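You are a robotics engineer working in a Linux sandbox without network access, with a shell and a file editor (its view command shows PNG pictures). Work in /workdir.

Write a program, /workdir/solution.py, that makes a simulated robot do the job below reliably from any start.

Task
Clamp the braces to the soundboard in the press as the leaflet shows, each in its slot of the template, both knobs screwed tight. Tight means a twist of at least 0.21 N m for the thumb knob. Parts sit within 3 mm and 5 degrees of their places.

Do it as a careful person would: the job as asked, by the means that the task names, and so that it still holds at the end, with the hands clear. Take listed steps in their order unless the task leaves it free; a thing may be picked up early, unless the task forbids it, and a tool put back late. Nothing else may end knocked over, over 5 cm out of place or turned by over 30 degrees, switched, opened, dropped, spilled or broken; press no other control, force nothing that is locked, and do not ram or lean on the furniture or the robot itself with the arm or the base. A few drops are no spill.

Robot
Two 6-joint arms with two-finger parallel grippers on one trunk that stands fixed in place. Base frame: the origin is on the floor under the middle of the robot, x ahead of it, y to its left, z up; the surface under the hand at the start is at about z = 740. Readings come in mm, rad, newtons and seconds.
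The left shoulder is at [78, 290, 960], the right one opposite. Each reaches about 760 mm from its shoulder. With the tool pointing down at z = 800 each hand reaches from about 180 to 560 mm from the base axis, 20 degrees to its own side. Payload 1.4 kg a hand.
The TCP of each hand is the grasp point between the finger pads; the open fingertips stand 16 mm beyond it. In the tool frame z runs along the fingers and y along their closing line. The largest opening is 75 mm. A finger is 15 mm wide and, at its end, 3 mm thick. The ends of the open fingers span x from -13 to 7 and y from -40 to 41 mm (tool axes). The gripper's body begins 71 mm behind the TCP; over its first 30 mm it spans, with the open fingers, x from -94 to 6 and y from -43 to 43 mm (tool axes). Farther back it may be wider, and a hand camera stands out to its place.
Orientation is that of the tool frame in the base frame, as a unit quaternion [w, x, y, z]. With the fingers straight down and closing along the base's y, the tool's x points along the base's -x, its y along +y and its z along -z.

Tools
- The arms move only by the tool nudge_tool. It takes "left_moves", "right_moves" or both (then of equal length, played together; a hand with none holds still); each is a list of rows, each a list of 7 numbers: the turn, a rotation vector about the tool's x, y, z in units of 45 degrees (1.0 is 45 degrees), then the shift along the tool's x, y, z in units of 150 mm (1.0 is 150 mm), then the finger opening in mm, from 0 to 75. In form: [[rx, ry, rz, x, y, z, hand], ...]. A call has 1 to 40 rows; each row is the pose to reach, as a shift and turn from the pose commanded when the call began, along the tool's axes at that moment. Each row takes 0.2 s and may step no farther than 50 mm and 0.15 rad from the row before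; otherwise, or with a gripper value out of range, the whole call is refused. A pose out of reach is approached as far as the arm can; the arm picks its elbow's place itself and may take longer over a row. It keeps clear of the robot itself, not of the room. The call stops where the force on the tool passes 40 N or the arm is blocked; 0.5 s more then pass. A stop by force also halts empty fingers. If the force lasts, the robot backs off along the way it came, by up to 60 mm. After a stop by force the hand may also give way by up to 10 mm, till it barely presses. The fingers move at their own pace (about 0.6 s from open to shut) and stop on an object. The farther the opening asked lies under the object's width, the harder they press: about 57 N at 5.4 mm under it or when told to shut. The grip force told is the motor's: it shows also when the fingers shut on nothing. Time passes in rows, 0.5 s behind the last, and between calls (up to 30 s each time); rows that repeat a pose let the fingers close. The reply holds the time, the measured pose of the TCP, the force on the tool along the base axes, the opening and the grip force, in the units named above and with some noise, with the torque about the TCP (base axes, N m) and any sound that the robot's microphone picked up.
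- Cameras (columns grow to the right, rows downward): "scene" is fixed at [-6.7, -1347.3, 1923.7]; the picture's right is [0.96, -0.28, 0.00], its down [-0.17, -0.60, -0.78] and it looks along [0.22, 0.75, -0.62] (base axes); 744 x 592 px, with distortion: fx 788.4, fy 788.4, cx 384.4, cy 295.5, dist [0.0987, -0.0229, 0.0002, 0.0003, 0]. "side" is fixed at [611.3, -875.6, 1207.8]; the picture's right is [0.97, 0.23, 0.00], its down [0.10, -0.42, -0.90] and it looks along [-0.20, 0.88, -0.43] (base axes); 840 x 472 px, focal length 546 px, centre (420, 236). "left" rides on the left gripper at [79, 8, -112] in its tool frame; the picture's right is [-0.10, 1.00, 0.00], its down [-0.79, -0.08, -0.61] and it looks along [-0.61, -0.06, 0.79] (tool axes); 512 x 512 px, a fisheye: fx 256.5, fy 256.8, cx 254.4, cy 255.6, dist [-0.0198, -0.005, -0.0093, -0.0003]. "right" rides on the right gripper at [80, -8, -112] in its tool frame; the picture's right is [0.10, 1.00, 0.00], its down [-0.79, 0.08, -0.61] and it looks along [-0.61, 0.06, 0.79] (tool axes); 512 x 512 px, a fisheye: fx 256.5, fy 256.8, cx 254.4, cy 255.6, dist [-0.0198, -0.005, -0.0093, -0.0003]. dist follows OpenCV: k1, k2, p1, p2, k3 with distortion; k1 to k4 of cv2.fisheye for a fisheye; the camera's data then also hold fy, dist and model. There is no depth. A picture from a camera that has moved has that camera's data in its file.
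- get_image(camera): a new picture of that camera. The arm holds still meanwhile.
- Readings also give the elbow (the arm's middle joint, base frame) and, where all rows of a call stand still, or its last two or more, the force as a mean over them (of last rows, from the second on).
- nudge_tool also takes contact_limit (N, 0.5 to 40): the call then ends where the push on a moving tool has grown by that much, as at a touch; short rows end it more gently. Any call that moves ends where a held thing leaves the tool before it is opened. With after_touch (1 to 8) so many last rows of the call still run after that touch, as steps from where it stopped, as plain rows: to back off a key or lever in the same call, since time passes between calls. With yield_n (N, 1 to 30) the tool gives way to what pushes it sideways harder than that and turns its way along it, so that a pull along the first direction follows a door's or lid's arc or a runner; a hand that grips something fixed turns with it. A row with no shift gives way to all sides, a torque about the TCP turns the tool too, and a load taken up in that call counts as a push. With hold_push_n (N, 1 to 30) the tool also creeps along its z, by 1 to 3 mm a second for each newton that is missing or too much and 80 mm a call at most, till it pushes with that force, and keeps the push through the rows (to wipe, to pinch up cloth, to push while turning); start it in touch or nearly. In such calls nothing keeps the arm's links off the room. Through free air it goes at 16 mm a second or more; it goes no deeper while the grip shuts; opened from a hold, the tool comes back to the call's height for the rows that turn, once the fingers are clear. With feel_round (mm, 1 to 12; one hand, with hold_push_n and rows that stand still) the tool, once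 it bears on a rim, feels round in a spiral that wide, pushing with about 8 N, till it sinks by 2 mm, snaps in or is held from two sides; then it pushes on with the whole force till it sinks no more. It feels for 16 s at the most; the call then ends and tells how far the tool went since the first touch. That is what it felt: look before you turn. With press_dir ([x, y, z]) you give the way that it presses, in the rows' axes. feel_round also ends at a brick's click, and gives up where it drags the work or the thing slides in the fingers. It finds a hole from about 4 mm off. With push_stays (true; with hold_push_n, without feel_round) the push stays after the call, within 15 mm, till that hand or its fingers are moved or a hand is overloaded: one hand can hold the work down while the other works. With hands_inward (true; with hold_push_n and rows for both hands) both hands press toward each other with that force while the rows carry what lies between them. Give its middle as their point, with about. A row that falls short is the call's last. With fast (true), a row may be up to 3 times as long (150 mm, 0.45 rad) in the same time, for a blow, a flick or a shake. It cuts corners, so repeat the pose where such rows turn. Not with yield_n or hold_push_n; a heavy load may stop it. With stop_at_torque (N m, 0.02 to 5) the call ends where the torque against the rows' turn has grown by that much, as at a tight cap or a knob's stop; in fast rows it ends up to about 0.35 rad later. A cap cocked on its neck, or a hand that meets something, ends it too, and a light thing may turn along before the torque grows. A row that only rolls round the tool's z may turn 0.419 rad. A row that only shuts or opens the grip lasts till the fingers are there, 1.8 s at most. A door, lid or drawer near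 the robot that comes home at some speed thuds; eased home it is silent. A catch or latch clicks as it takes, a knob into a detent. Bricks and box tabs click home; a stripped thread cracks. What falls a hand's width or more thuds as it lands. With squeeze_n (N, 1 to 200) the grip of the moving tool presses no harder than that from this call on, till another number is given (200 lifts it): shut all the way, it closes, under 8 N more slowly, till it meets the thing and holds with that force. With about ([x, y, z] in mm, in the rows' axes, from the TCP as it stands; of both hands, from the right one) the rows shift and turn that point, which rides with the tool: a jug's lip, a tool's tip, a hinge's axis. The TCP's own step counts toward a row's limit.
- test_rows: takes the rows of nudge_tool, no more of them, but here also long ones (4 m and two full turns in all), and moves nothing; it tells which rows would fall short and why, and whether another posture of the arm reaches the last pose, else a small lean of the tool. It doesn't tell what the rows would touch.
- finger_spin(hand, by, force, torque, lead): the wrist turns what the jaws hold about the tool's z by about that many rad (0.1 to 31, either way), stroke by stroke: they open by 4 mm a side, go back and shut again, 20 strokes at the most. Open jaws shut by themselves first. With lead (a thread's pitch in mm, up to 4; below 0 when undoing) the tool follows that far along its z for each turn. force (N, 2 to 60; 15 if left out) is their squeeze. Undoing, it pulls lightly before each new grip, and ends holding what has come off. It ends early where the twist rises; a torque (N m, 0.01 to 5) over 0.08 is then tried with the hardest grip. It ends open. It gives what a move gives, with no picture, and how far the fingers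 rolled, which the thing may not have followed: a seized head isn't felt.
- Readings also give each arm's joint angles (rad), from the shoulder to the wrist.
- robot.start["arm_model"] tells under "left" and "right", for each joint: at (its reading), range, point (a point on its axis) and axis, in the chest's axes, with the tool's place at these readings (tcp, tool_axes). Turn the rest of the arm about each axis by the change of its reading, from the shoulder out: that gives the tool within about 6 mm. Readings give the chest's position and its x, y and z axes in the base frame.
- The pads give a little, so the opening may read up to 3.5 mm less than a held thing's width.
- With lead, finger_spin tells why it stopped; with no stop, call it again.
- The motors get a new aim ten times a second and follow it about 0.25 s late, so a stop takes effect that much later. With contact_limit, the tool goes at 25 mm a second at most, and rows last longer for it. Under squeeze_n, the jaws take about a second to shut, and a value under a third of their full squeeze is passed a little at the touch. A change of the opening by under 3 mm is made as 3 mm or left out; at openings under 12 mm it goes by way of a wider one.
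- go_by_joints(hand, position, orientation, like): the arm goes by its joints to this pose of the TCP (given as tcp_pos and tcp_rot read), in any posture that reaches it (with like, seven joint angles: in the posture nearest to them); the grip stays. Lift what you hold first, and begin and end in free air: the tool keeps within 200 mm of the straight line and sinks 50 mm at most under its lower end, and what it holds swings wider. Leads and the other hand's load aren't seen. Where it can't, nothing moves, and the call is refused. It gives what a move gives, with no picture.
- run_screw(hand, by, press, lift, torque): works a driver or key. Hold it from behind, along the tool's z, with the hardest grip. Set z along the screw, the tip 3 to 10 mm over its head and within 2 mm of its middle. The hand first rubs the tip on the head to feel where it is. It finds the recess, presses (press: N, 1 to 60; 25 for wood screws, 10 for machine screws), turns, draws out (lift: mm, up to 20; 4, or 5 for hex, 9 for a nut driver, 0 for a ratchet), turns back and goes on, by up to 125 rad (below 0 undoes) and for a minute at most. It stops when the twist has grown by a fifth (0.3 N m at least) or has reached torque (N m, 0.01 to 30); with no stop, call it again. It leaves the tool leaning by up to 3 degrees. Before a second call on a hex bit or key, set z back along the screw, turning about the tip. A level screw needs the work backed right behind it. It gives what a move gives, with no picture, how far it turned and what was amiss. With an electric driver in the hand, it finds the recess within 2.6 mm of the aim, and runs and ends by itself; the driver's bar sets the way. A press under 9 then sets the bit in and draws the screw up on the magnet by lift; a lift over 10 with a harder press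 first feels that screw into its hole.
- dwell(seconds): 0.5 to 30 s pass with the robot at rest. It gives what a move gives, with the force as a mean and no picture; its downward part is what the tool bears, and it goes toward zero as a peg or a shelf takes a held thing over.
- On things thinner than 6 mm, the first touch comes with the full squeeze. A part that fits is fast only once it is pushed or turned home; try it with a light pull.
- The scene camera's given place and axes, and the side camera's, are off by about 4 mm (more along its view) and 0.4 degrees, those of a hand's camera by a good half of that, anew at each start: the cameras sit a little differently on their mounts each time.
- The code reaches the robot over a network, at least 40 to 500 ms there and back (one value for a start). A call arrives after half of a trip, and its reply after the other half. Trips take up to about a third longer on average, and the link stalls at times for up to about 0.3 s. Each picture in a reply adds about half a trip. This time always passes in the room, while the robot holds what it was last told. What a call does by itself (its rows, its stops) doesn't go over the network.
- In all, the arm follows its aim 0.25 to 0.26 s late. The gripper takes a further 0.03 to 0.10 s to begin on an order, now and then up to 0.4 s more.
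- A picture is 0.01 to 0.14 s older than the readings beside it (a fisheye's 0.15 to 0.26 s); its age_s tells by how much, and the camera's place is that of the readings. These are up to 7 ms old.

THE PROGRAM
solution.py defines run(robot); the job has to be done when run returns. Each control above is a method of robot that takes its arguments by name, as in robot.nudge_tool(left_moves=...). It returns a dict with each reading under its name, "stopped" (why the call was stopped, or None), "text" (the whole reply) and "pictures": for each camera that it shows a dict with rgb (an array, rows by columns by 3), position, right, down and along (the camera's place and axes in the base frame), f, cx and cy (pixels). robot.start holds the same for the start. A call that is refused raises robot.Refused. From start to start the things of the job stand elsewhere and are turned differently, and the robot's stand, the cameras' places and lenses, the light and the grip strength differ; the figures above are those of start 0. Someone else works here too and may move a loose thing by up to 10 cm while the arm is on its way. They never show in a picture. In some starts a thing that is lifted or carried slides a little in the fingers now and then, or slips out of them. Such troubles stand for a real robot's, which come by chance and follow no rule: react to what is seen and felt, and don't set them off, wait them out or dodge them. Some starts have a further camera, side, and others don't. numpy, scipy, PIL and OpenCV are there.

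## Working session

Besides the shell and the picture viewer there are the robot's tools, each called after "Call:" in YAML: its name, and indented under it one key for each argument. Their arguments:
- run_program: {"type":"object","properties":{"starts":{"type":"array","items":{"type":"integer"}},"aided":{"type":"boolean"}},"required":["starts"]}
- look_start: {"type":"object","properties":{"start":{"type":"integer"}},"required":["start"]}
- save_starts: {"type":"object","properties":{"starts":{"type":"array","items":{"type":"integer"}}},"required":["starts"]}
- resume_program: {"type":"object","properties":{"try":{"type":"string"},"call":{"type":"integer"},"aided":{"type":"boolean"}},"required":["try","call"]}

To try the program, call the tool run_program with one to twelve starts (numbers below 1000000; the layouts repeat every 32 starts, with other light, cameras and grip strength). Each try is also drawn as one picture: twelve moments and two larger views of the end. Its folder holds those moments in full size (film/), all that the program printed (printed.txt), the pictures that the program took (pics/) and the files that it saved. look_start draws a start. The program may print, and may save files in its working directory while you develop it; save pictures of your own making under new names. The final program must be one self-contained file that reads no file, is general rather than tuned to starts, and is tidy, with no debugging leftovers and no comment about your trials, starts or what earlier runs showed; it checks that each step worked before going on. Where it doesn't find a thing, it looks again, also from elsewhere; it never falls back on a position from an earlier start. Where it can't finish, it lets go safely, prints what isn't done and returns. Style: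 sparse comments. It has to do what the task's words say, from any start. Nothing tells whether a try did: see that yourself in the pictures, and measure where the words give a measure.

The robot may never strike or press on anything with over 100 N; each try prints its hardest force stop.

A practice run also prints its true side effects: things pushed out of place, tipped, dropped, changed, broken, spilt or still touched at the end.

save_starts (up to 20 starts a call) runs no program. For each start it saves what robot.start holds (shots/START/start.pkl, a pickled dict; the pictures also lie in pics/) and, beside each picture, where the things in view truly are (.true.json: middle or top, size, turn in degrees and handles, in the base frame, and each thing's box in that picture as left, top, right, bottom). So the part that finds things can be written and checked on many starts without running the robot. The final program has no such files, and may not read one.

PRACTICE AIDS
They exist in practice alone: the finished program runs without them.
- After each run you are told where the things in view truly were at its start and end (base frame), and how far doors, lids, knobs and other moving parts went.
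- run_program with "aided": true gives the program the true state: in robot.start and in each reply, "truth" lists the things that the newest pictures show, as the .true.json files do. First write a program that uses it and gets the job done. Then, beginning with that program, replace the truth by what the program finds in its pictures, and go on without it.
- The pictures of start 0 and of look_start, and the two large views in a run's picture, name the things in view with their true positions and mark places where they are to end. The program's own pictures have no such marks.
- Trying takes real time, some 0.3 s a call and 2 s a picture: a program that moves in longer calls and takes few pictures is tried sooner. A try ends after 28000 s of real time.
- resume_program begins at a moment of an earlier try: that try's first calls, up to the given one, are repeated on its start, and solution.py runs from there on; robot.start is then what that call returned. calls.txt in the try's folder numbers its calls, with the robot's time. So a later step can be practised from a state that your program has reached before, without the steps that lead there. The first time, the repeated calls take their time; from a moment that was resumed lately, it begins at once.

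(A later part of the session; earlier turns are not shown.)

```bash
cd /workdir && cat src/e_find.py src/f_bench.py
```

```text
# Finding things

def table_green(pic):
    img = pic.img[pic.free > 0]
    green = img[(img[:, 1] > 1.12 * img[:, 0]) & (img[:, 1] > 1.05 * img[:, 2])]
    return np.median(green, 0) if len(green) > 300 else np.array([55.0, 85.0, 60.0])


def ramp(value, middle, half):
    return np.clip((value - middle) / half, -1, 1)


def orange(img, green):
    return ramp((img[..., 0] - img[..., 1]) / (img[..., 0] + img[..., 1] + 30), .24, .06)


def wooden(img, green):
    return np.minimum(ramp((img[..., 0] - img[..., 1]) / green[1], .12, .12), -orange(img, green))


def stencil(shape, yaw, cell):
    """Weights that like the shape's colour within its outline and dislike it around and in its holes."""
    half = int((np.linalg.norm(shape.outline, axis=1).max() + 16) / cell)

    def filled(polys):
        mask = np.zeros((2 * half + 1,) * 2, np.uint8)
        cv2.fillPoly(mask, [np.round((p @ rz(yaw)[:2, :2].T / cell + half) * 8).astype(np.int32) for p in polys], 1, shift=3)
        return mask

    body, holes = filled([shape.outline]), filled(shape.holes)
    around = cv2.dilate(body, np.ones((7, 7), np.uint8)) - body
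    return sum(k * m.astype(np.float32) / max(1, m.sum()) for k, m in ((.5, body - holes), (-.35, around), (-.15, holes)))


def guesses(pic, shape, z, cue, count=4, cell=4.0):
    """The most likely level poses of a large thing that stands at height z."""
    xs, ys = np.arange(100, 900, cell), np.arange(-760, 760, cell)
    img, seen = pic.ortho(shift(z=z + shape.top), xs, ys)
    votes = (cue(img, table_green(pic)) * seen).astype(np.float32)
    found = []
    for yaw in np.arange(0, 360, 6) * DEG:
        _, score, _, (i, j) = cv2.minMaxLoc(cv2.filter2D(votes, -1, stencil(shape, yaw, cell), borderType=cv2.BORDER_CONSTANT))
        found.append((score, flat(xs[i], ys[j], z, yaw)))
    best = []
    for score, X in sorted(found, key=lambda f: -f[0]):
        if score > .3 and all(apart(X, B) > 25 or abs(yaw_of(inv(B) @ X)) > 20 * DEG for B in best):
            best.append(X)
    return best[:count]


def fit_at(pic, edges, X, doubt):
    """Fits edges near the pose X in the room; the fit's X is the pose as this arm's model sees it."""
    fit = Fit(pic, edges, inv(pic.T) @ X, doubt + carried(pic.cov, inv(X)))
    fit.X = pic.T @ fit.C
    return fit


def on_table(move, turn, height=.3):
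    return spread(np.array([.1, .1, turn]), np.array([move, move, height]))


def levelled(X, z):
    return flat(X[0, 3], X[1, 3], z, yaw_of(X))


def search(pic, shape, z, cue):
    fits = [fit_at(pic, shape.edges, X, on_table(5, 3)) for X in guesses(pic, shape, z, cue)]
    fits = [f for f in fits if f.share > .55 and f.good > .25 * len(shape.edges.P) / 2]
    return max(fits, key=lambda f: f.good * f.share, default=None)


# Redness and blueness of the things, as logarithms against the mat's colour.
PALETTE = {'mat': [(0, 0), (.06, -.08)], 'knob': [(.24, .17)], 'holder': [(.45, .12), (.56, .04)], 'template': [(1.15, -.9)],
           'cross brace': [(.38, -.12), (.46, -.27)], 'fan brace': [(.62, -.23), (.69, -.38), (.78, -.6)],
           'tail block': [(.8, -.05), (.92, -.18), (1.02, -.35)]}


def stuff(pic):
    """For each name in the palette, the pixels that have its colour."""
    img = np.log((cv2.GaussianBlur(pic.img, (0, 0), .9) + 4) / (table_green(pic) + 4)).astype(np.float32)
    red, blue = img[..., 0] - img[..., 1], img[..., 2] - img[..., 1]
    gaps = np.array([np.min([(red - r) ** 2 + (blue - b) ** 2 for r, b in hues], 0) for hues in PALETTE.values()])
    nearest = gaps.argmin(0)
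    masks = {name: (nearest == k).astype(np.uint8) for k, name in enumerate(PALETTE)}
    masks['knob'] &= img[..., 1] < 0
    return masks


def moments(pic, pixels, z):
    """Level pose, length and width of a patch that is taken to lie at height z."""
    P = pic.on_plane(pixels, z)[:, :2]
    spreads, axes = np.linalg.eigh(np.cov(P.T))
    return flat(*P.mean(0), z, np.arctan2(axes[1, 1], axes[0, 1])), *np.sqrt(12 * np.abs(spreads[::-1]))


def patches(pic, mask):
    mask = cv2.morphologyEx(cv2.morphologyEx(mask, cv2.MORPH_OPEN, np.ones((3, 3))), cv2.MORPH_CLOSE, np.ones((5, 5)))
    count, labels, stats, _ = cv2.connectedComponentsWithStats(mask & pic.free, connectivity=4)
    return [(labels == k).astype(np.uint8) for k in range(1, count) if 50 < stats[k, 4] < 20000]


def judged(pic, masks, shape, fit):
    """Gives a fit its merit: how well the shape's colour fills its silhouette and ends there, and how its top's edges agree."""
    body = pic.shadow(shape.lumps, fit.C)
    inner, rim, outer = (op(body, np.ones((k, k))) & pic.free for op, k in ((cv2.erode, 3), (cv2.dilate, 5), (cv2.dilate, 11)))
    fit.shape, fit.merit, around = shape, 0.0, outer - rim
    if fit.good >= 15 and inner.sum() > 20:
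        filled, spilt = ((masks[shape.name] & part).sum() / inner.sum() for part in (inner, around))
        top = fit.hits[shape.edges.P[fit.seen, 2] > shape.top - 1]
        fit.merit = (.55 * filled + .35 * top.sum() / max(1, len(top)) + .1 * fit.share - 1.5 * spilt) * (.35 + .65 * (body & pic.free).sum() / body.sum())
        ground = masks['mat'] if shape is KNOB else masks['mat'] | masks['holder']
        fit.merit *= min(1, .3 + (ground & around).sum() / max(1, around.sum()))
    return fit


def fit_patch(pic, masks, shape, patch):
    """Fits a small part, on the mat or in the holder, to a patch of its colour."""
    around = cv2.dilate(patch, np.ones((9, 9)))
    in_holder = shape.name in SIZES and (around & masks['holder']).sum() > 1.5 * (around & masks['mat']).sum()
    z, doubt = (TABLE + 4, 1.2) if in_holder else (TABLE, .4)
    goal = moments(pic, cv2.findNonZero(patch), z + shape.top / 2)[0]
    X = levelled(goal, z)
    for _ in range(3):
        body = pic.shadow(shape.lumps, inv(pic.T) @ X) & pic.free
        if body.sum() > 20:
            now = moments(pic, cv2.findNonZero(body), z + shape.top / 2)[0]
            turn = (yaw_of(goal) - yaw_of(now) + np.pi / 2) % np.pi - np.pi / 2
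            X = shift(*goal[:3, 3] - now[:3, 3]) @ X @ flat(yaw=turn * (shape is not KNOB))
    return judged(pic, masks, shape, fit_at(pic, shape.edges, X, on_table(1.5, 2, doubt)))


def foot_side(pic, fit, shape):
    """Whether a lying brace, seen from its side, has its foot towards +y or -y: the chamfer there makes a second crease."""
    eye, ys, misfits = inv(fit.C)[:3, 3], np.arange(-11, 12.5, .25), {}
    near, run = np.sign(eye[1]), (abs(eye[1]) - 8) / (eye[2] - shape.top)
    profile = pic.ortho(fit.X @ shift(z=shape.top), np.arange(-24, 25.), near * ys)[0].mean(1)
    for foot, steps in ((near, [-7.7, 8.3 - FOOT[1], 8.1 + FOOT[0] * run]), (-near, [-7.5, 8.1])):
        bands = [np.c_[np.ones(len(ys)), np.tanh((ys[:, None] - steps - offset) / blur)] for offset in np.arange(-2, 2, .1) for blur in (.7, .9, 1.1, 1.3)]
        misfits[foot] = len(steps) * min(np.linalg.lstsq(B, profile, rcond=None)[1].sum() for B in bands)
    return min(misfits, key=misfits.get)


def find_small(pic, masks):
    fits = []
    for name in [KNOB.name, *SIZES]:
        for patch in patches(pic, masks[name]):
            X, length, width = moments(pic, cv2.findNonZero(patch), TABLE + 10)
            if X[0, 3] > 170 and np.linalg.norm(pic.T[:3, 3] - X[:3, 3]) < 480 and width < 55:
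                fits += [fit_patch(pic, masks, s, patch) for s in SMALL if s.name == name and .45 < length / np.ptp(s.outline[:, 0]) < 1.9]
    kept = []
    for fit in sorted(fits, key=lambda f: -f.merit):
        if fit.merit > .55 and all(apart(fit.X, k.X) > 14 for k in kept):
            kept.append(fit)
    return kept


def stray(pic, X):
    """The level pose of a brace that covers the orange of the template at X; None if none does."""
    xs, ys, top = np.arange(-106, 107.), np.arange(-55, 56.), X @ shift(z=TEMPLATE.top)
    img, seen = pic.without(pic.shadow(STUD_LUMPS, inv(pic.T) @ X, 3)).ortho(top, xs, ys)
    holes = np.zeros(seen.shape, np.uint8)
    cv2.fillPoly(holes, [np.round((hole - (xs[0], ys[0])) * 8).astype(np.int32) for hole in TEMPLATE.holes], 1, shift=3)
    bare = seen & (cv2.dilate(holes, np.ones((3, 3))) == 0)
    pale = np.log((img[..., 1] + img[..., 2] + 8) / (img[..., 0] + 8))
    odd = bare & ((pale > np.median(pale[bare]) + .2) | (img[..., 0] < .4 * np.median(img[bare, 0])))
    odd = cv2.morphologyEx(odd.astype(np.uint8), cv2.MORPH_OPEN, np.ones((2, 2)))
    labels = cv2.connectedComponents(cv2.dilate(odd, np.ones((13, 13))))[1] * odd
    if odd.sum() < 40:
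        return None
    rows, columns = np.nonzero(labels == 1 + np.bincount(labels.ravel())[1:].argmax())
    uv = pic.project(apply(top, np.c_[xs[columns], ys[rows], 0 * rows]))
    return levelled(moments(pic, uv, top[2, 3] + 6)[0], top[2, 3])


# The bench

class Thing:
    def __init__(self, shape, X, trust=1.0):
        self.shape, self.X, self.origin, self.trust = shape, X, X, trust

    def top(self):
        return self.X[2, 3] + self.shape.top

    def boxes(self):
        B = self.shape.boxes
        centres = apply(self.X, np.c_[B[:, :2], B[:, 4]])
        return np.c_[centres[:, :2], np.full(len(B), yaw_of(self.X)), B[:, 2:4], centres[:, 2]]


MAP_X, MAP_Y = np.arange(200, 800, 4.0), np.arange(-700, 700, 4.0)
PLINTH = np.array([[0, 0, 0, 183, 438, 890], [60, 300, 0, 75, 75, 1050], [60, -300, 0, 75, 75, 1050]])


def clearance(points, boxes, floor=TABLE):
    """The least distance of points from the floor and from upright boxes (x, y, yaw, half length, half width, top)."""
    d = points[:, None, :2] - boxes[:, :2]
    c, s = np.cos(boxes[:, 2]), np.sin(boxes[:, 2])
    outside = np.stack([np.abs(d[..., 0] * c + d[..., 1] * s) - boxes[:, 3], np.abs(d[..., 1] * c - d[..., 0] * s) - boxes[:, 4], points[:, 2:] - boxes[:, 5]])
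    gap = np.linalg.norm(np.maximum(outside, 0), axis=0) + np.minimum(outside.max(0), 0)
    return min(gap.min(initial=1e3), points[:, 2].min() - floor)


def hand_points(opening):
    return np.vstack(finger_lumps(opening) + BODY + [CAMERA])


def bearing(hand, point):
    return np.arctan2(point[1] - SHOULDER[hand][1], point[0] - SHOULDER[hand][0])


class Bench:
    """What is known of the table, and how the arms get about and look at it."""

    def __init__(self, robot):
        self.arms = {hand: Arm(robot, hand) for hand in SIDE}
        self.things, self.stack, self.views, self.rests, self.press, self.busy = [], [], [], {}, None, None
        self.models = [arm.model for arm in self.arms.values()]
        self.mat = np.zeros((len(MAP_Y), len(MAP_X)), bool)

    def boxes(self, but=()):
        return np.vstack([PLINTH] + [t.boxes() for t in self.things if t not in but])

    def forget(self, *things):
        self.things = [t for t in self.things if t not in things]

    def arm(self, hand):
        """The arm that is to work now; the other one makes room."""
        if self.busy not in (None, hand):
            self.park(self.arms[self.busy])
        self.busy = hand
        return self.arms[hand]

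    def nearer(self, point):
        return self.arm('left' if point[1] > 0 else 'right')

    def park(self, arm):
        side = SIDE[arm.hand]
        self.travel(arm, arm.model.solve(pose(pointing(side * 45 * DEG), (270, side * 510, 940))))

    def travel(self, arm, q, pace=1.0):
        """Goes to joint angles by a way that is high enough."""
        points = hand_points(arm.opening)
        if arm.held:
            points = np.vstack([points, apply(arm.held.X, np.vstack(arm.held.shape.lumps)[::3])])
        boxes, floor = self.boxes(), TABLE + (35 if self.press else 80)

        def above(q, lift):
            return arm.model.solve(shift(z=lift) @ arm.model.tool(q)) if lift else q

        def room(q):
            return clearance(apply(arm.model.tool(q), points), boxes, floor)

        ends = [next((above(end, lift) for lift in range(0, 160, 10) if room(above(end, lift)) > 22), end) for end in (arm.q, q)]
        for lift in range(0, 150, 20):
            a, b = above(ends[0], lift), above(ends[1], lift)
            if min(room(between) for between in np.linspace(a, b, 3 + int(np.abs(a - b).max() / .08))) > 18:
                break
        path, last = [], arm.q
        for q in (ends[0], a, b, ends[1], q):
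            if np.abs(q - last).max() > 1e-4:
                way = np.sign(q - last) * (np.abs(q - last) > .5 * DEG)
                path.append(arm.led(q, way))
                last = q
        arm.send(path + path[-1:] * 2 + [arm.led(last)], pace)

    def view(self, arm, point, far=330.0, tilt=0.0, turn=0.0, lean=0.0):
        """Takes a picture of a point from that far off; angles in degrees from the arm's own direction."""
        x, y = self.press.X[:2, 3] if self.press else (485, 0)
        shunned = np.vstack([PLINTH, [x + 290, y, 0, 110, 340, TABLE + 265]])  # the leaflet stands behind the press

        def flaw(T):
            q, spare = joints(arm.hand, T)
            return max(0, 10 - spare) + max(0, q[3] - Q_MAX[3]) / DEG + max(0, 25 - clearance(apply(T, hand_points(75)), shunned))

        turns = [pointing(bearing(arm.hand, point), angle * DEG, lean * DEG) @ rz(-turn * DEG) for angle in [*np.arange(tilt, 50, 5), -10, -20]]
        poses = [pose(R, point - R @ (MOUNT[arm.hand][:3, 3] + far * np.array([-.17, 0, .985]))) for R in turns]
        self.travel(arm, arm.model.solve(min(poses, key=flaw)))
        return arm.look()

    def learn(self, pic, fit, z=None):
        self.views.append((pic.hand, pic.q, fit, z))
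        self.press.X = calibrate({hand: arm.model for hand, arm in self.arms.items()}, self.views, self.press.X)
        self.arms[pic.hand].place_camera(pic)
        fit.X = pic.T @ fit.C

    def find(self, arm, shape, z, cue, places):
        for place in places:
            pic = self.view(arm, np.array([*place, z]), 350, 10)
            fit = search(pic, shape, z, cue)
            if fit:
                return pic, fit
        raise Trouble(f'the {shape.name} is not to be seen')

    def find_press(self):
        """Finds the press, and calibrates both arms on views of it."""
        for arm in self.arms.values():
            arm.anchor()
            self.park(arm)
        for hand, side in SIDE.items():
            arm = self.arm(hand)
            places = [(x, y * side) for y in (30, 200, -130) for x in (520, 400, 620)]
            pic, fit = self.find(arm, PRESS, TABLE + 24, wooden, ([self.press.X[:2, 3]] if self.press else []) + places)
            if not self.press:
                self.press = Thing(PRESS, levelled(fit.X, TABLE + 24))
                self.things.append(self.press)
            self.learn(pic, fit)
            for far, tilt, turn, lean, y in ((270, 5, -65, 0, 0), (240, 25, -25, 18, -30), (250, 0, 0, 0, 80), (240, 30, 30, -18, 0), (270, 5, 65, 0, 30)):
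                pic = self.view(arm, self.press.X[:3, 3] + [0, y * side, 0], far, tilt, turn, lean)
                fit = fit_at(pic, PRESS.edges, self.press.X, on_table(1, .3))
                if fit.share > .7 and fit.good > 150:
                    self.learn(pic, fit)

    def uncovered(self, pic, things, grow=2):
        arm = self.arms[pic.hand]
        for thing in things:
            C = inv(arm.model.eye()) @ thing.X if thing is arm.held else inv(pic.T) @ thing.X
            pic = pic.without(pic.shadow(thing.shape.lumps, C, grow))
        return pic

    def loose(self, name=None):
        return [t for t in self.things if t.shape in SMALL and t not in self.stack and name in (None, t.shape.name)]

    def scan(self, arm, point, far=290.0, tilt=0.0, turn=0.0):
        """Looks at a place for free mat and for small parts; gives those that it sees."""
        pic = self.view(arm, np.array([*point[:2], TABLE + 8]), far, tilt, turn)
        masks = stuff(pic)
        self.mat |= pic.without(1 - masks['mat']).ortho(shift(z=TABLE), MAP_X, MAP_Y)[1]
        pic = self.uncovered(pic, [t for t in self.things if t not in self.loose()], 3)
        found = []
        for fit in find_small(pic, masks):
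            thing = Thing(fit.shape, fit.X, fit.merit - np.linalg.norm(fit.C[:3, 3]) / 2500)
            rivals = [t for t in self.loose() if apart(t.X, thing.X) < 22]
            if all(t.trust < thing.trust for t in rivals):
                self.forget(*rivals)
                self.things.append(thing)
                found.append(thing)
        return found

    def spots(self, thing):
        """Poses where a thing could be put down: a plate on its rest or crosswise on the press, a small part on the free mat."""
        shape, spots = thing.shape, []
        rim = lifted(resample(shape.outline, 15)[0], 0)
        if shape in self.rests:
            spots = [self.rests[shape].X @ flat(x, 0, REST.top, yaw * DEG) for x in (0, -30, -55) for yaw in (0, 20, -20)]
            spots = [X for X in spots if clearance(apply(X, rim), self.press.boxes()) > 6]
        if shape is TEMPLATE:
            spots += [self.press.X @ flat(0, 25, BOARD.top, yaw * DEG) for yaw in (-50, -70, -90)]
        if shape in SMALL:
            room, boxes = cv2.distanceTransform(self.mat.astype(np.uint8), cv2.DIST_L2, 5) * 4, self.boxes([thing])
            for x, y, yaw in itertools.product(MAP_X[15:110:8], MAP_Y[25:-25:8], np.arange(0, 60 if shape is KNOB else 360, 20) * DEG):
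                P = apply(flat(x, y, TABLE + 5, yaw), rim)
                if room[tuple(((P[:, 1::-1] - (MAP_Y[0], MAP_X[0])) // 4).astype(int).T)].min() > 21 and clearance(P, boxes, 0) > 21:
                    spots.append(flat(x, y, TABLE, yaw))
        return spots
```

```bash
cd /workdir && cat src/g_plan.py src/h_hands.py
```

```text
# Grasps

class Grasp:
    """A tool pose G in a thing's frame, with the fingertips over a point and down to the height low.

    The hand comes in at A, which leans about the thing's length where the arm would not reach otherwise.
    """

    def __init__(self, point, low, heading, tilt, span, slack, cost=0.0, lean=0.0):
        R = pointing(heading, tilt * DEG)
        p = np.array([*point, 0.0]) - R @ [2, 0, 14]
        p[2] = low - min((R @ [x, 0, 16])[2] for x in (-3, 7))
        self.G, self.span, self.opening, self.tilt = pose(R, p), span, min(75.0, span + slack), tilt
        self.A = shift(z=low + 3) @ pose(rx(lean * DEG)) @ shift(z=-low - 3) @ self.G
        self.low, self.proud = low, max(0.0, .8 - low)
        self.cost = cost + (tilt / (38 if tilt > 0 else 18)) ** 2 + (lean / 12) ** 2


def pinches(point, closing, span, low, slack, cost=0.0, tilts=range(-20, 51, 5), lean=0.0):
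    return [Grasp(point, low, closing + way * 90 * DEG, tilt, span, slack, cost, lean) for way in (1, -1) for tilt in tilts]


def board_grasps(low):
    """From the sound hole to the outline, where the two edges are near enough to parallel."""
    centre, grasps = SOUND_HOLE.mean(0), []
    out = resample(guitar(), .5)[0] - centre
    for angle, cost in ((20, .3), (30, .2), (40, 0), (50, .3), (100, .1), (105, .1)):
        far = np.linalg.norm(out[np.abs(np.arctan2(out[:, 1], out[:, 0]) - angle * DEG).argmin()])
        for a in (angle * DEG, -angle * DEG):
            grasps += pinches(centre + rz(a)[:2, 0] * (far + 22.9) / 2, a, far - 22.9, low, 9, cost + 9 * (low > 0))
    return grasps


def template_grasps():
    grasps = pinches((49, 0), 0, 67.6, .8, 7, .3) + pinches((19.4, 0), 0, 8.4, .8, 7, .8)
    for side in (1, -1):
        grasps += pinches((46, side * 41.5), 90 * DEG, 37, .8, 14, .5)
        grasps += [g for x, cost in ((-25, .3), (-45, .7), (-62, 1.4)) for g in pinches((x, side * 32), 90 * DEG, 55.8, -2, 7, cost)]
    return grasps


def wood_grasps(shape):
    """The grasps that are fit for the work, and rougher ones that only serve to bring the part nearer."""
    length, width = np.ptp(shape.outline, axis=0).tolist()
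    low, xs, short = 8.5 if shape.top > 10 else 1.5, np.linspace(-1, 1, 5) * (length / 2 - 14), length < 70
    grasps = [g for x in xs for g in pinches((x, 0), 90 * DEG, width, low, 14, (x / 30) ** 2)]
    grasps += pinches((0, 0), 0, length, low, 14, 1.0 if length > 50 else .2) * short
    for grasp in grasps:
        grasp.cost += (grasp.tilt / 42) ** 4
    leans = [(x, way * lean) for x in xs[::2] for way in (1, -1) for lean in (8, 16, 24, 32, 40) if lean < 40 or width < 8]
    rough = [g for x, lean in leans for g in pinches((x, 0), 90 * DEG, width, 3 + abs(lean) / 5, 15, 2.0, range(0, 49, 8), lean)]
    if shape.top < 10:
        return pinches((0, 0), 0, length, low, 14, tilts=[45]) * short, grasps + rough
    return grasps, rough + [Grasp((0, way * (2 - width / 2)), 11, way * 90 * DEG, 51, length, 14, 4) for way in (1, -1)] * short


BOARD.grasps, BOARD.rough, TEMPLATE.grasps = board_grasps(-6.5), board_grasps(.5), template_grasps()
CAUL.grasps = [g for x in (-70, -45, -20, 0, 20, 45, 70) for g in pinches((x, 0), 90 * DEG, 22, 14, 20, (x / 35) ** 2)]
KNOB.grasps = [g for a in range(0, 180, 15) for g in pinches((0, 0), a * DEG, 30, 6, 18)]
for wood in [*UPRIGHT.values(), *LYING.values()]:
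    wood.grasps, wood.rough = wood_grasps(wood)


def strain(model, T):
    """How awkward tool poses (any leading axes) are for an arm; infinite where it cannot take them."""
    q, spare = joints(model.hand, inv(model.base()) @ T)
    q = q - model.terms(np.array([0, .9, 1.0, .8, 1.57, 0])) @ model.par[6:-6]
    room = np.delete(np.minimum(q - Q_MIN, Q_MAX - q), 2, -1).min(-1) / DEG
    cost = (38 / (np.maximum(spare, 0) + 10)) ** 2 + (7 / (np.maximum(room, 0) + 2)) ** 2
    return np.where((spare > 3) & (room > 2) & (q[..., 2] < 2.8), cost, np.inf)


def hand_clear(T, opening, boxes):
    fingers, bulk = apply(T, np.vstack(finger_lumps(opening))), apply(T, np.vstack(BODY + [CAMERA]))
    return clearance(fingers, boxes) > .4 and clearance(bulk, boxes) > 6


class Move:
    """One hand takes a thing by a grasp and puts it down at a pose."""

    def __init__(self, cost, hand, grasp, to):
        self.cost, self.hand, self.grasp, self.to = cost, hand, grasp, to


def efforts(models, grasps, poses, rise=25.0, taking=False):
    """The strain of coming down by rise, by arm, pose of the thing and grasp."""
    T = np.array(poses)[:, None] @ np.array([g.A if taking else g.G for g in grasps]).reshape(-1, 4, 4)
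    return np.array([np.maximum(strain(model, T), strain(model, shift(z=rise) @ T)) for model in models])


def takeable(models, grasps, X, boxes):
    """Those of the grasps that an arm can take at X, and the strain for each arm."""
    strains = efforts(models, grasps, [X], taking=True)
    keep = [k for k, g in enumerate(grasps) if np.isfinite(strains[..., k]).any() and hand_clear(X @ g.A, g.opening, boxes)]
    return [grasps[k] for k in keep], strains[..., keep]


def placing(models, grasps, taking, targets, boxes, rise=25.0, care=.5):
    """The easiest move to one of the targets, given the strain of taking the thing by each grasp; None if there is none."""
    costs = care * (efforts(models, grasps, targets, rise) + [g.cost for g in grasps]) + .5 * taking
    for index in np.argsort(costs, axis=None)[:600]:
        m, t, g = np.unravel_index(index, costs.shape)
        grasp = grasps[g]
        if np.isfinite(costs[m, t, g]) and hand_clear(shift(z=grasp.proud) @ targets[t] @ grasp.G, min(grasp.opening, grasp.span + 7), boxes):
            return Move(costs[m, t, g], models[m].hand, grasp, targets[t])
    return None


def best_move(models, grasps, X, targets, boxes, rise=25.0, care=.5):
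    return placing(models, *takeable(models, grasps, X, boxes), targets, boxes, rise, care)


def best_detour(models, shape, X, spots, targets, boxes, rise):
    """The first of two moves that lead to a target by way of one of the spots, with the cost of both."""
    early, taking = takeable(models, shape.grasps + shape.rough, X, boxes)
    first = .5 * ([g.cost for g in early] + taking + efforts(models, early, spots)).min((0, 2), initial=np.inf)
    ending = [g.cost for g in shape.grasps] + efforts(models, shape.grasps, targets, rise).min(1, keepdims=True)
    second = (ending + .5 * efforts(models, shape.grasps, spots)).min((0, 2), initial=50)
    moves = []
    for s in np.argsort(first + second)[:300]:
        there = len(moves) < 10 and placing(models, early, taking, [spots[s]], boxes)
        if there:
            on = best_move(models, shape.grasps, spots[s], targets, boxes, rise, 1.0)
            there.cost += on.cost if on else 50
            moves.append(there)
    return min(moves, key=lambda m: m.cost, default=None)


def drawn(press, hand, distance):
    """Where the press stands once the stud on this hand's side has come that much nearer."""
    pivot = min(apply(press, HOLES), key=lambda stud: SIDE[hand] * stud[1])
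    return flat(*pivot, SIDE[hand] * distance / (2 * STUD)) @ shift(*-pivot) @ press


def best_sweep(models, seat, boxes):
    """The hand, the grasp and the two end headings of the handiest stroke that turns a knob on this seat."""
    options = []
    for model, tilt in itertools.product(models, range(10, 51, 5)):
        grasp = Grasp((0, 0), 4.5, 0, tilt, 30, 14)
        headings = bearing(model.hand, seat) + np.arange(-90, 91, 10) * DEG
        T = np.array([flat(*seat, heading) @ grasp.G for heading in headings])
        costs = np.maximum(strain(model, T), strain(model, shift(z=20) @ T))
        costs[[not (np.isfinite(c) and hand_clear(shift(z=-2) @ t, grasp.opening, boxes)) for c, t in zip(costs, T)]] = np.inf
        for a, b in itertools.combinations(range(len(headings)), 2):
            options.append((costs[a:b + 1].max() / 2 + 30 / (b - a) + (tilt / 38) ** 2, model.hand, grasp, headings[b], headings[a]))
    cost, *sweep = min(options, key=lambda o: o[0])
    if not np.isfinite(cost):
        raise Trouble('the knob cannot be reached')
    return sweep


# Taking and putting

class Hands(Bench):
    """Takes things up and puts them down. A held thing's X is its pose in the tool's frame."""

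    def on_press(self, X):
        return X[2, 3] > TABLE + 15 and (np.abs((inv(self.press.X) @ X)[:2, 3]) < (170, 100)).all()

    def exposed(self, shape, X):
        """The edges of a shape at X that a slot of the template does not hide."""
        if shape.name in SIZES and self.on_press(X):
            return shape.edges[apply(inv(self.press.X) @ X, shape.edges.P)[:, 2] > BOARD.top + TEMPLATE.top + 1].coloured((0, 0, 0))
        return shape.edges

    def sight(self, arm, thing):
        higher = [t for t in self.things if t is not thing and t.top() > thing.top() - 1]
        pic = self.uncovered(arm.look(), higher)
        fit = fit_at(pic, self.exposed(thing.shape, thing.X), thing.X, on_table(1.5, 1, .3 if thing.shape in SMALL else .6))
        if fit.share < .45 or fit.good < 20:
            raise Trouble(f'the {thing.shape.name} is not where it was')
        thing.X = fit.X
        return pic, fit

    def seize(self, arm, thing, grasp, wider=3.0):
        """Comes down on a thing and shuts the fingers; tells whether they hold it."""
        goal = thing.X @ grasp.A
        over = shift(z=thing.shape.top - grasp.low + 4) @ goal
        arm.opening = grasp.opening
        arm.follow(arm.line(over), .4)
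        arm.settle(over, 1.0, (.4, .4, .5, 1, 1, .3))
        arm.follow(arm.line(goal), .25)
        arm.settle(goal, 1.1, tries=3)
        miss = untwist(inv(arm.tool()) @ goal @ shift(z=12)) - [0, 0, 0, 0, 0, 12]
        arm.grip(0, squeeze_n=thing.shape.squeeze)
        if not -4.5 < arm.width - grasp.span < wider:
            arm.grip(grasp.opening)
            return False
        self.forget(thing)
        arm.held, thing.grasp, thing.felt = thing, grasp, False
        thing.X = shift(z=12) @ twist(miss * [0, 1, 0, 1, 0, 1]) @ shift(z=-12) @ inv(grasp.G)
        return True

    def take(self, arm, thing, grasp, lift=55):
        small = thing.shape in SMALL
        arm.opening = min(75.0, grasp.opening + 25 * small)
        self.travel(arm, arm.model.solve(shift(z=30 + small * max(10, grasp.tilt)) @ thing.X @ grasp.A))
        self.sighting = self.sight(arm, thing)
        if not self.seize(arm, thing, grasp):
            raise Trouble(f'the fingers missed the {thing.shape.name}')
        if lift:
            arm.rise(lift, .3)
        self.feel(arm, arm.look(), spread(np.array([.3, .3, .5]), .9) if small else spread(2, 1.5))

    def feel(self, arm, pic, doubt):
        """Finds how the held thing sits in the fingers, where it may have slid down; doubt is about the fingertips, in the tool's axes."""
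        thing, eye, small = arm.held, arm.model.eye(), arm.held.shape in SMALL
        if not arm.holds():
            raise Trouble(f'the {thing.shape.name} slipped out of the fingers')
        if thing.shape is CAUL:  # its handle lies flat between the pads
            doubt = doubt * np.array([.1, 1, .1, 1, .1, 1]) ** 2
        edges, doubt = thing.shape.edges.coloured((0, 0, 0)), carried(doubt, inv(thing.X) @ shift(z=12))
        if small:  # too little of it shows to tell its distance
            ray = np.r_[0, 0, 0, unit((inv(thing.X) @ eye)[:3, 3])]
            across = np.eye(6) - .9 * np.outer(ray, ray)
            doubt = across @ doubt @ across
        down = -arm.tool()[2, :3] * [1, 0, 1]

        def slid(drop, swing=0):
            return Fit(pic, edges, inv(eye) @ pose(ry(swing * DEG), down * drop + 12 * UP) @ shift(z=-12) @ thing.X, doubt)

        fits = [slid(drop) for drop in (0, 2, 4, 6)]
        if not small and max(f.share for f in fits) < .8:
            fits += [slid(drop, swing) for swing in (5, -5, 10, -10, 15, -15) for drop in (0, 4)]
        best = max(fits, key=lambda f: f.share)
        if not small and best.share < .5:
            raise Trouble(f'the {thing.shape.name} is not seen in the fingers')
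        if best.share > (max(.72, fits[0].share + .3) if small else fits[0].share + .08):
            thing.X = eye @ best.C
        elif not (small and thing.felt):
            thing.X = eye @ fits[0].C
        thing.felt = True

    def put(self, arm, X):
        goal = X @ inv(arm.held.X)
        self.travel(arm, arm.model.solve(shift(z=14) @ goal))
        arm.settle(shift(z=7) @ goal, 1.2)
        arm.follow(arm.line(shift(z=-1) @ goal), .2, False)
        self.let_go(arm, X, 10)

    def let_go(self, arm, X, slack):
        arm.relax()
        thing, arm.held = arm.held, None
        thing.X = X
        self.things.append(thing)
        arm.grip(max(arm.width + 4, min(thing.grasp.opening, thing.grasp.span + slack)))
        arm.rise(40)

    def misfit(self, arm, entry, keys, hover):
        """How far two key points of the held thing would miss their entry when dipped by the shoulder, with the derivative."""
        P, J, turn = arm.motion(apply(arm.held.X, keys))
        error = apply(entry, keys) - P
        arc = J[:, :2, 1] / J[:, 2:, 1]
        along, across = entry[:2, 0], entry[:2, 1]
        roll = rvec(entry[:3, :3] @ (arm.tool() @ arm.held.X)[:3, :3].T) @ entry[:3, 0]
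        table = np.concatenate([(error + UP * hover)[..., None], J], 2)
        side = np.concatenate([error[:, :2, None], J[:, :2]], 2) - arc[..., None] * np.concatenate([error[:, 2:, None], J[:, 2:]], 2)
        rows = np.vstack([along @ side.mean(0), across @ side, .2 * table[:, 2].mean(0), .15 * (table[0, 2] - table[1, 2]), .12 / DEG * np.r_[roll, entry[:3, 0] @ turn]])
        rows[3:, 0] -= np.clip(rows[3:, 0], -.2, .2)
        return rows[:, 0], rows[:, 1:]

    def base_in(self, pic, base, cover=(), doubt=.5):
        """The pose of the press, with the template if that is on it, or of the template alone, as this picture has it."""
        parts = []
        for layer in [base] + [t for t in self.stack if t.shape is TEMPLATE and t is not base]:
            edges = layer.shape.edges.raised(layer.X[2, 3] - base.X[2, 3])
            clear = self.uncovered(pic, [t for t in self.stack if t.top() > layer.top() + 1])
            parts.append(edges[locate(clear, edges, inv(pic.T) @ base.X)[0]])
        fit = fit_at(self.uncovered(pic, cover), sum(parts[1:], parts[0]), base.X, on_table(doubt, .4 * doubt))
        if fit.share < .4:
            raise Trouble(f'the {base.shape.name} is not where it was')
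        return fit.X

    def move_press(self, X):
        move = X @ inv(self.press.X)
        for thing in [self.press, *self.stack]:
            thing.X = move @ thing.X

    def track_press(self, arm):
        """Finds the press anew, with all that is on it, in case it has slid."""
        pic = self.view(arm, self.press.X[:3, 3], 330, 10)
        self.move_press(levelled(self.base_in(pic, self.press, doubt=9), self.press.X[2, 3]))

    def draw_press(self, distance):
        """Draws one end of the press towards the robot by its stud."""
        arm = self.nearer(self.press.X[:3, 3])
        stud = max(HOLES, key=lambda hole: SIDE[arm.hand] * apply(self.press.X, hole)[1])
        grasps, strains = takeable([arm.model], pinches(stud[:2], 0, 8, 22, 14), self.press.X, self.boxes())
        if not grasps:
            raise Trouble('the press cannot be reached')
        grasp = grasps[np.argmin(strains.ravel() + [g.cost for g in grasps])]
        arm.opening = grasp.opening
        self.travel(arm, arm.model.solve(shift(z=35) @ self.press.X @ grasp.G))
        start = self.base_in(arm.look(), self.press) @ grasp.G
        arm.follow(arm.line(start), .25)
        arm.settle(start, 1.5, tries=2)
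        arm.grip(0, squeeze_n=30)
        for lag in (0, 10, 20, 30):
            if start[0, 3] - arm.tool()[0, 3] < distance - 4:
                arm.follow(arm.line(shift(-distance - lag) @ start), .2, False)
        arm.relax()
        arm.grip(grasp.opening)
        self.move_press(drawn(self.press.X, arm.hand, start[0, 3] - arm.tool()[0, 3]))
        arm.rise(35)
        self.track_press(arm)

    def over(self, arm, base, doubt=.7):
        """Looks at the held thing and the thing under it; gives the latter's pose."""
        small = arm.held.shape in SMALL
        pic = self.uncovered(arm.look(), [t for t in self.stack if small and t.shape in SMALL])
        self.feel(arm, pic, spread(.2, .4) if small else spread(doubt, doubt))
        return self.base_in(pic, base, [arm.held])

    def offsets(self, arm, seat, keys):
        """How far key points of the held thing are from where they would be on the seat, in its axes."""
        return apply(inv(seat) @ arm.tool() @ arm.held.X, keys) - keys

    def align(self, arm, base, mouth, keys):
        """Hovers so that a dip takes the held thing's key points to mouth, in the base's frame; gives the base's pose."""
        for look in range(4):
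            seen = self.over(arm, base)
            if look == 3 or np.linalg.norm(self.misfit(arm, seen @ mouth, keys, 4)[0]) < .75:
                return seen
            arm.mend(lambda: self.misfit(arm, seen @ mouth, keys, 4), .45, 7)

    def onto_studs(self, arm, place):
        """Dips the held plate onto the studs' tips; gives the press's pose once both holes are on."""
        def look():
            press = self.over(arm, self.press, 1.5)
            return press, self.offsets(arm, press @ mouth, HOLES)

        mouth, aim = levelled(place, STUD_TOP), np.zeros(2)
        self.travel(arm, arm.model.solve(self.press.X @ shift(z=9) @ mouth @ inv(arm.held.X)))
        for aside in (0, 0, 0, .5, -.5, 0, 0, 1, -1, 0):
            press = self.align(arm, self.press, mouth @ shift(*aim + (0, aside)), HOLES)
            arm.follow([arm.dipped(arm.q, self.offsets(arm, press @ mouth, HOLES)[:, 2].mean() + 7)], .2, False)
            press, holes = look()
            if holes[:, 2].min() > -2.5:
                aim = np.clip(aim - .5 * np.clip(holes[:, :2].mean(0) - (0, aside), -2, 2), -2, 2)
                self.rub(arm, press @ mouth, [(4, aside, 0), (-4, aside, 0)], -3)
                press, holes = look()
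            if holes[:, 2].min() < -2.5 and holes[:, 2].max() > -1.7:  # one hole is on: swing about it
                on = holes[:, 2].argmin()
                turns = np.array([1, -1, 1.6, -1.6]) * DEG * np.sign(holes[1 - on, 1] * HOLES[on, 0])
                self.rub(arm, press @ mouth, [(holes[on, 0], -HOLES[on, 0] * a, a) for a in turns], holes[:, 2].mean() - 4)
                press, holes = look()
            if holes[:, 2].max() < -1.7 and np.abs(holes[:, :2]).max() < 5:
                return press
            arm.follow([arm.dipped(arm.q, holes[:, 2].min() - 4.5)], .2, False)
        raise Trouble(f'the {arm.held.shape.name} does not go onto the studs')

    def slide_down(self, arm, place, press):
        """Lowers a plate along the studs, working it to and fro where their shanks begin, and lets it go."""
        def way(*stops):
            return [arm.model.solve(press @ shift(*stop) @ inv(arm.held.X)) for stop in stops]

        turn, z = levelled(place, 0), place[2, 3] + arm.held.grasp.proud
        press = press @ turn
        arm.follow(arm.line(press @ shift(z=SHANK_TOP - 4.5) @ inv(arm.held.X), 8), .2, False)
        for angle in (0, 0, .5, -.5, 0, 1, -1, 0, 1.5, 0):
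            press = self.over(arm, self.press, 1.5) @ turn
            holes = self.offsets(arm, press, HOLES)
            caught = holes[:, 2] > SHANK_TOP - 2.2
            if not caught.any():
                break
            swing = -6.5 * rz(angle)[:2, :2] @ unit(holes[caught, :2].mean(0) + 1e-3)
            arm.follow(way(*[(*(swing * s), SHANK_TOP - 2 - k / 3) for k, s in enumerate((0, .5, 1, 0, -.5, -1, 0, .5, 1, 0))]), .2, False)
        if z < SHANK_TOP - 8:
            arm.follow(arm.line(press @ shift(z=z) @ inv(arm.held.X), 8), .2, False)
        self.let_go(arm, self.press.X @ place, 9)

    def rub(self, arm, seat, offsets, enough):
        """Strokes the held thing to these offsets (x, y, yaw) from its seat, bearing down lightly, till it is low enough."""
        for x, y, yaw in offsets:
            now = inv(seat) @ arm.tool() @ arm.held.X
            if now[2, 3] < enough:
                return True
            stops = np.linspace([*now[:3, 3] - 2 * UP, yaw_of(now) if yaw else 0], [x, y, now[2, 3] - 4, yaw], 5)
            arm.follow([arm.model.solve(seat @ flat(*stop) @ inv(arm.held.X)) for stop in stops], .2, False)
        return (inv(seat) @ arm.tool() @ arm.held.X)[2, 3] < enough

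    def sound(self, arm, base, beside):
        """Sets the held brace down beside its slot; the touch tells where its foot is in the fingers."""
        thing = arm.held
        level = self.over(arm, base) @ beside
        arm.settle(shift(z=4) @ level @ inv(thing.X), 1.2, tries=3)
        arm.follow([arm.dipped(arm.q, self.offsets(arm, level, thing.shape.ends)[:, 2].mean() + 7)], .2, False)
        height = self.offsets(arm, self.over(arm, base) @ beside, thing.shape.ends)[:, 2].min()
        up, ray = arm.tool()[2, :3], unit(thing.X[:3, 3] - arm.model.eye()[:3, 3])
        way = ray * (ray @ up) + .5 * up
        thing.X = shift(*-height * way / (way @ up)) @ thing.X
        arm.follow([arm.dipped(arm.q, -5)], .2, False)

    def insert(self, arm, base, place, depth):
        """Works the held small part down by depth to its place in the base's frame."""
        thing = arm.held
        mouth, aside = shift(z=depth) @ place, unit(thing.grasp.G[:3, 1] * [1, 1, 0])
        ahead = np.cross(aside, UP)
        self.travel(arm, arm.model.solve(base.X @ shift(z=9) @ mouth @ inv(thing.X)))
        for k, trial in enumerate((0, 0, .9, -.9, 1.6, -1.6)):
            if thing.shape is not KNOB and k % 2 == 0:
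                self.sound(arm, base, mouth @ shift(y=6 * np.sign(apply(inv(place), (0, 60, 0))[1])))
            seat = self.align(arm, base, mouth @ shift(*aside * trial), thing.shape.ends) @ place
            arm.follow([arm.dipped(arm.q, self.offsets(arm, seat, thing.shape.ends)[:, 2].mean() - depth + 5)], .2, False)
            if self.rub(arm, seat, np.outer([-5, 4, -8, 7], ahead) + aside * trial, 4.8):
                self.rub(arm, seat, [4 * (a * ahead + b * aside) for a, b in ((0, 1), (0, -1), (1, 0), (-1, 0), (1, 1), (-1, -1), (0, 0))], .6)
                if self.offsets(arm, self.over(arm, base) @ place, thing.shape.ends)[:, 2].mean() < (5 if thing.shape is KNOB else 2.6):
                    return
            arm.follow(arm.line(seat @ shift(z=depth + 5) @ inv(thing.X)), .2, False)
        raise Trouble(f'the {thing.shape.name} does not go in')

    def oversee(self, arm, base, point, far, tilt, lean=0.0, cover=()):
        """A picture of a point on the press, with the camera's place taken from the base that it shows."""
        arm.opening = 75.0
        pic = self.view(arm, point, far, tilt, 0, lean)
        pic.T = base.X @ inv(self.base_in(pic, base, cover)) @ pic.T
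        return pic

    def proud(self, arm, thing, base, place, levels=(0,)):
        """Looks how far a thing that has been let go stands above its place; either end may have stuck at one of the levels."""
        seat, half, small, brace = base.X @ place, thing.shape.ends[0, 0], thing.shape in SMALL, thing.shape.name in SIZES
        edges = self.exposed(thing.shape, seat).coloured((0, 0, 0))
        doubt = spread(np.array([1, .7 / half / DEG, .4]), np.array([.5, .5, .6 if brace else 1.2]))
        starts = [seat @ pose(ry((b - a) / 2 / half), (0, 0, (a + b) / 2)) for a, b in itertools.product(levels, repeat=2)]
        for tilt, lean in ((20, 0), (30, 12), (15, -12)):
            pic = self.oversee(arm, base, seat[:3, 3] + 7 * UP, 215 if small else 280, tilt, lean, [thing])
            pic = self.uncovered(pic, [t for t in self.stack if brace and t.shape in SMALL])
            fits = [Fit(pic, edges, inv(pic.T) @ X, doubt) for X in starts]
            fit = max(fits, key=lambda f: f.good * f.share * (1.2 if f is fits[0] else 1))
            if fit.share > (.78 if brace else .55):
                thing.X = pic.T @ fit.C
                return apply(inv(seat) @ thing.X, thing.shape.ends)[:, 2].max()
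        raise Trouble(f'the {thing.shape.name} is not at its place')

    def turn_knob(self, arm, seat, grasp, start, end, step, idle):
        """One stroke of the hand about a stud; gives the highest twist. idle collects the twists of a knob that runs freely."""
        def arc(a, b):
            return [arm.model.solve(flat(*seat, h) @ grasp.G) for h in np.linspace(a, b, 2 + int(abs(b - a) / (14.5 * DEG)))[1:]]

        heading, most = start, 0.0
        while heading > end + 1e-3 and most < TIGHT:
            goal = max(end, heading - (step if most < .1 else 4 * DEG))
            aims = arm.leading(arc(heading, goal))[0]
            arm.send(aims[:1] + aims[1::2] + aims[-1:] * 3)
            heading, reading = goal, arm.twist_about(seat)
            most = max(most, reading - np.median(idle))
            if most < .1:
                idle.append(reading)
        arm.relax()
        arm.grip(grasp.opening)
        if most < TIGHT:
            aims = arm.leading(arc(heading, start))[0]
            arm.send(aims[:1] + aims[1::2] + aims[-1:])
        return most
```

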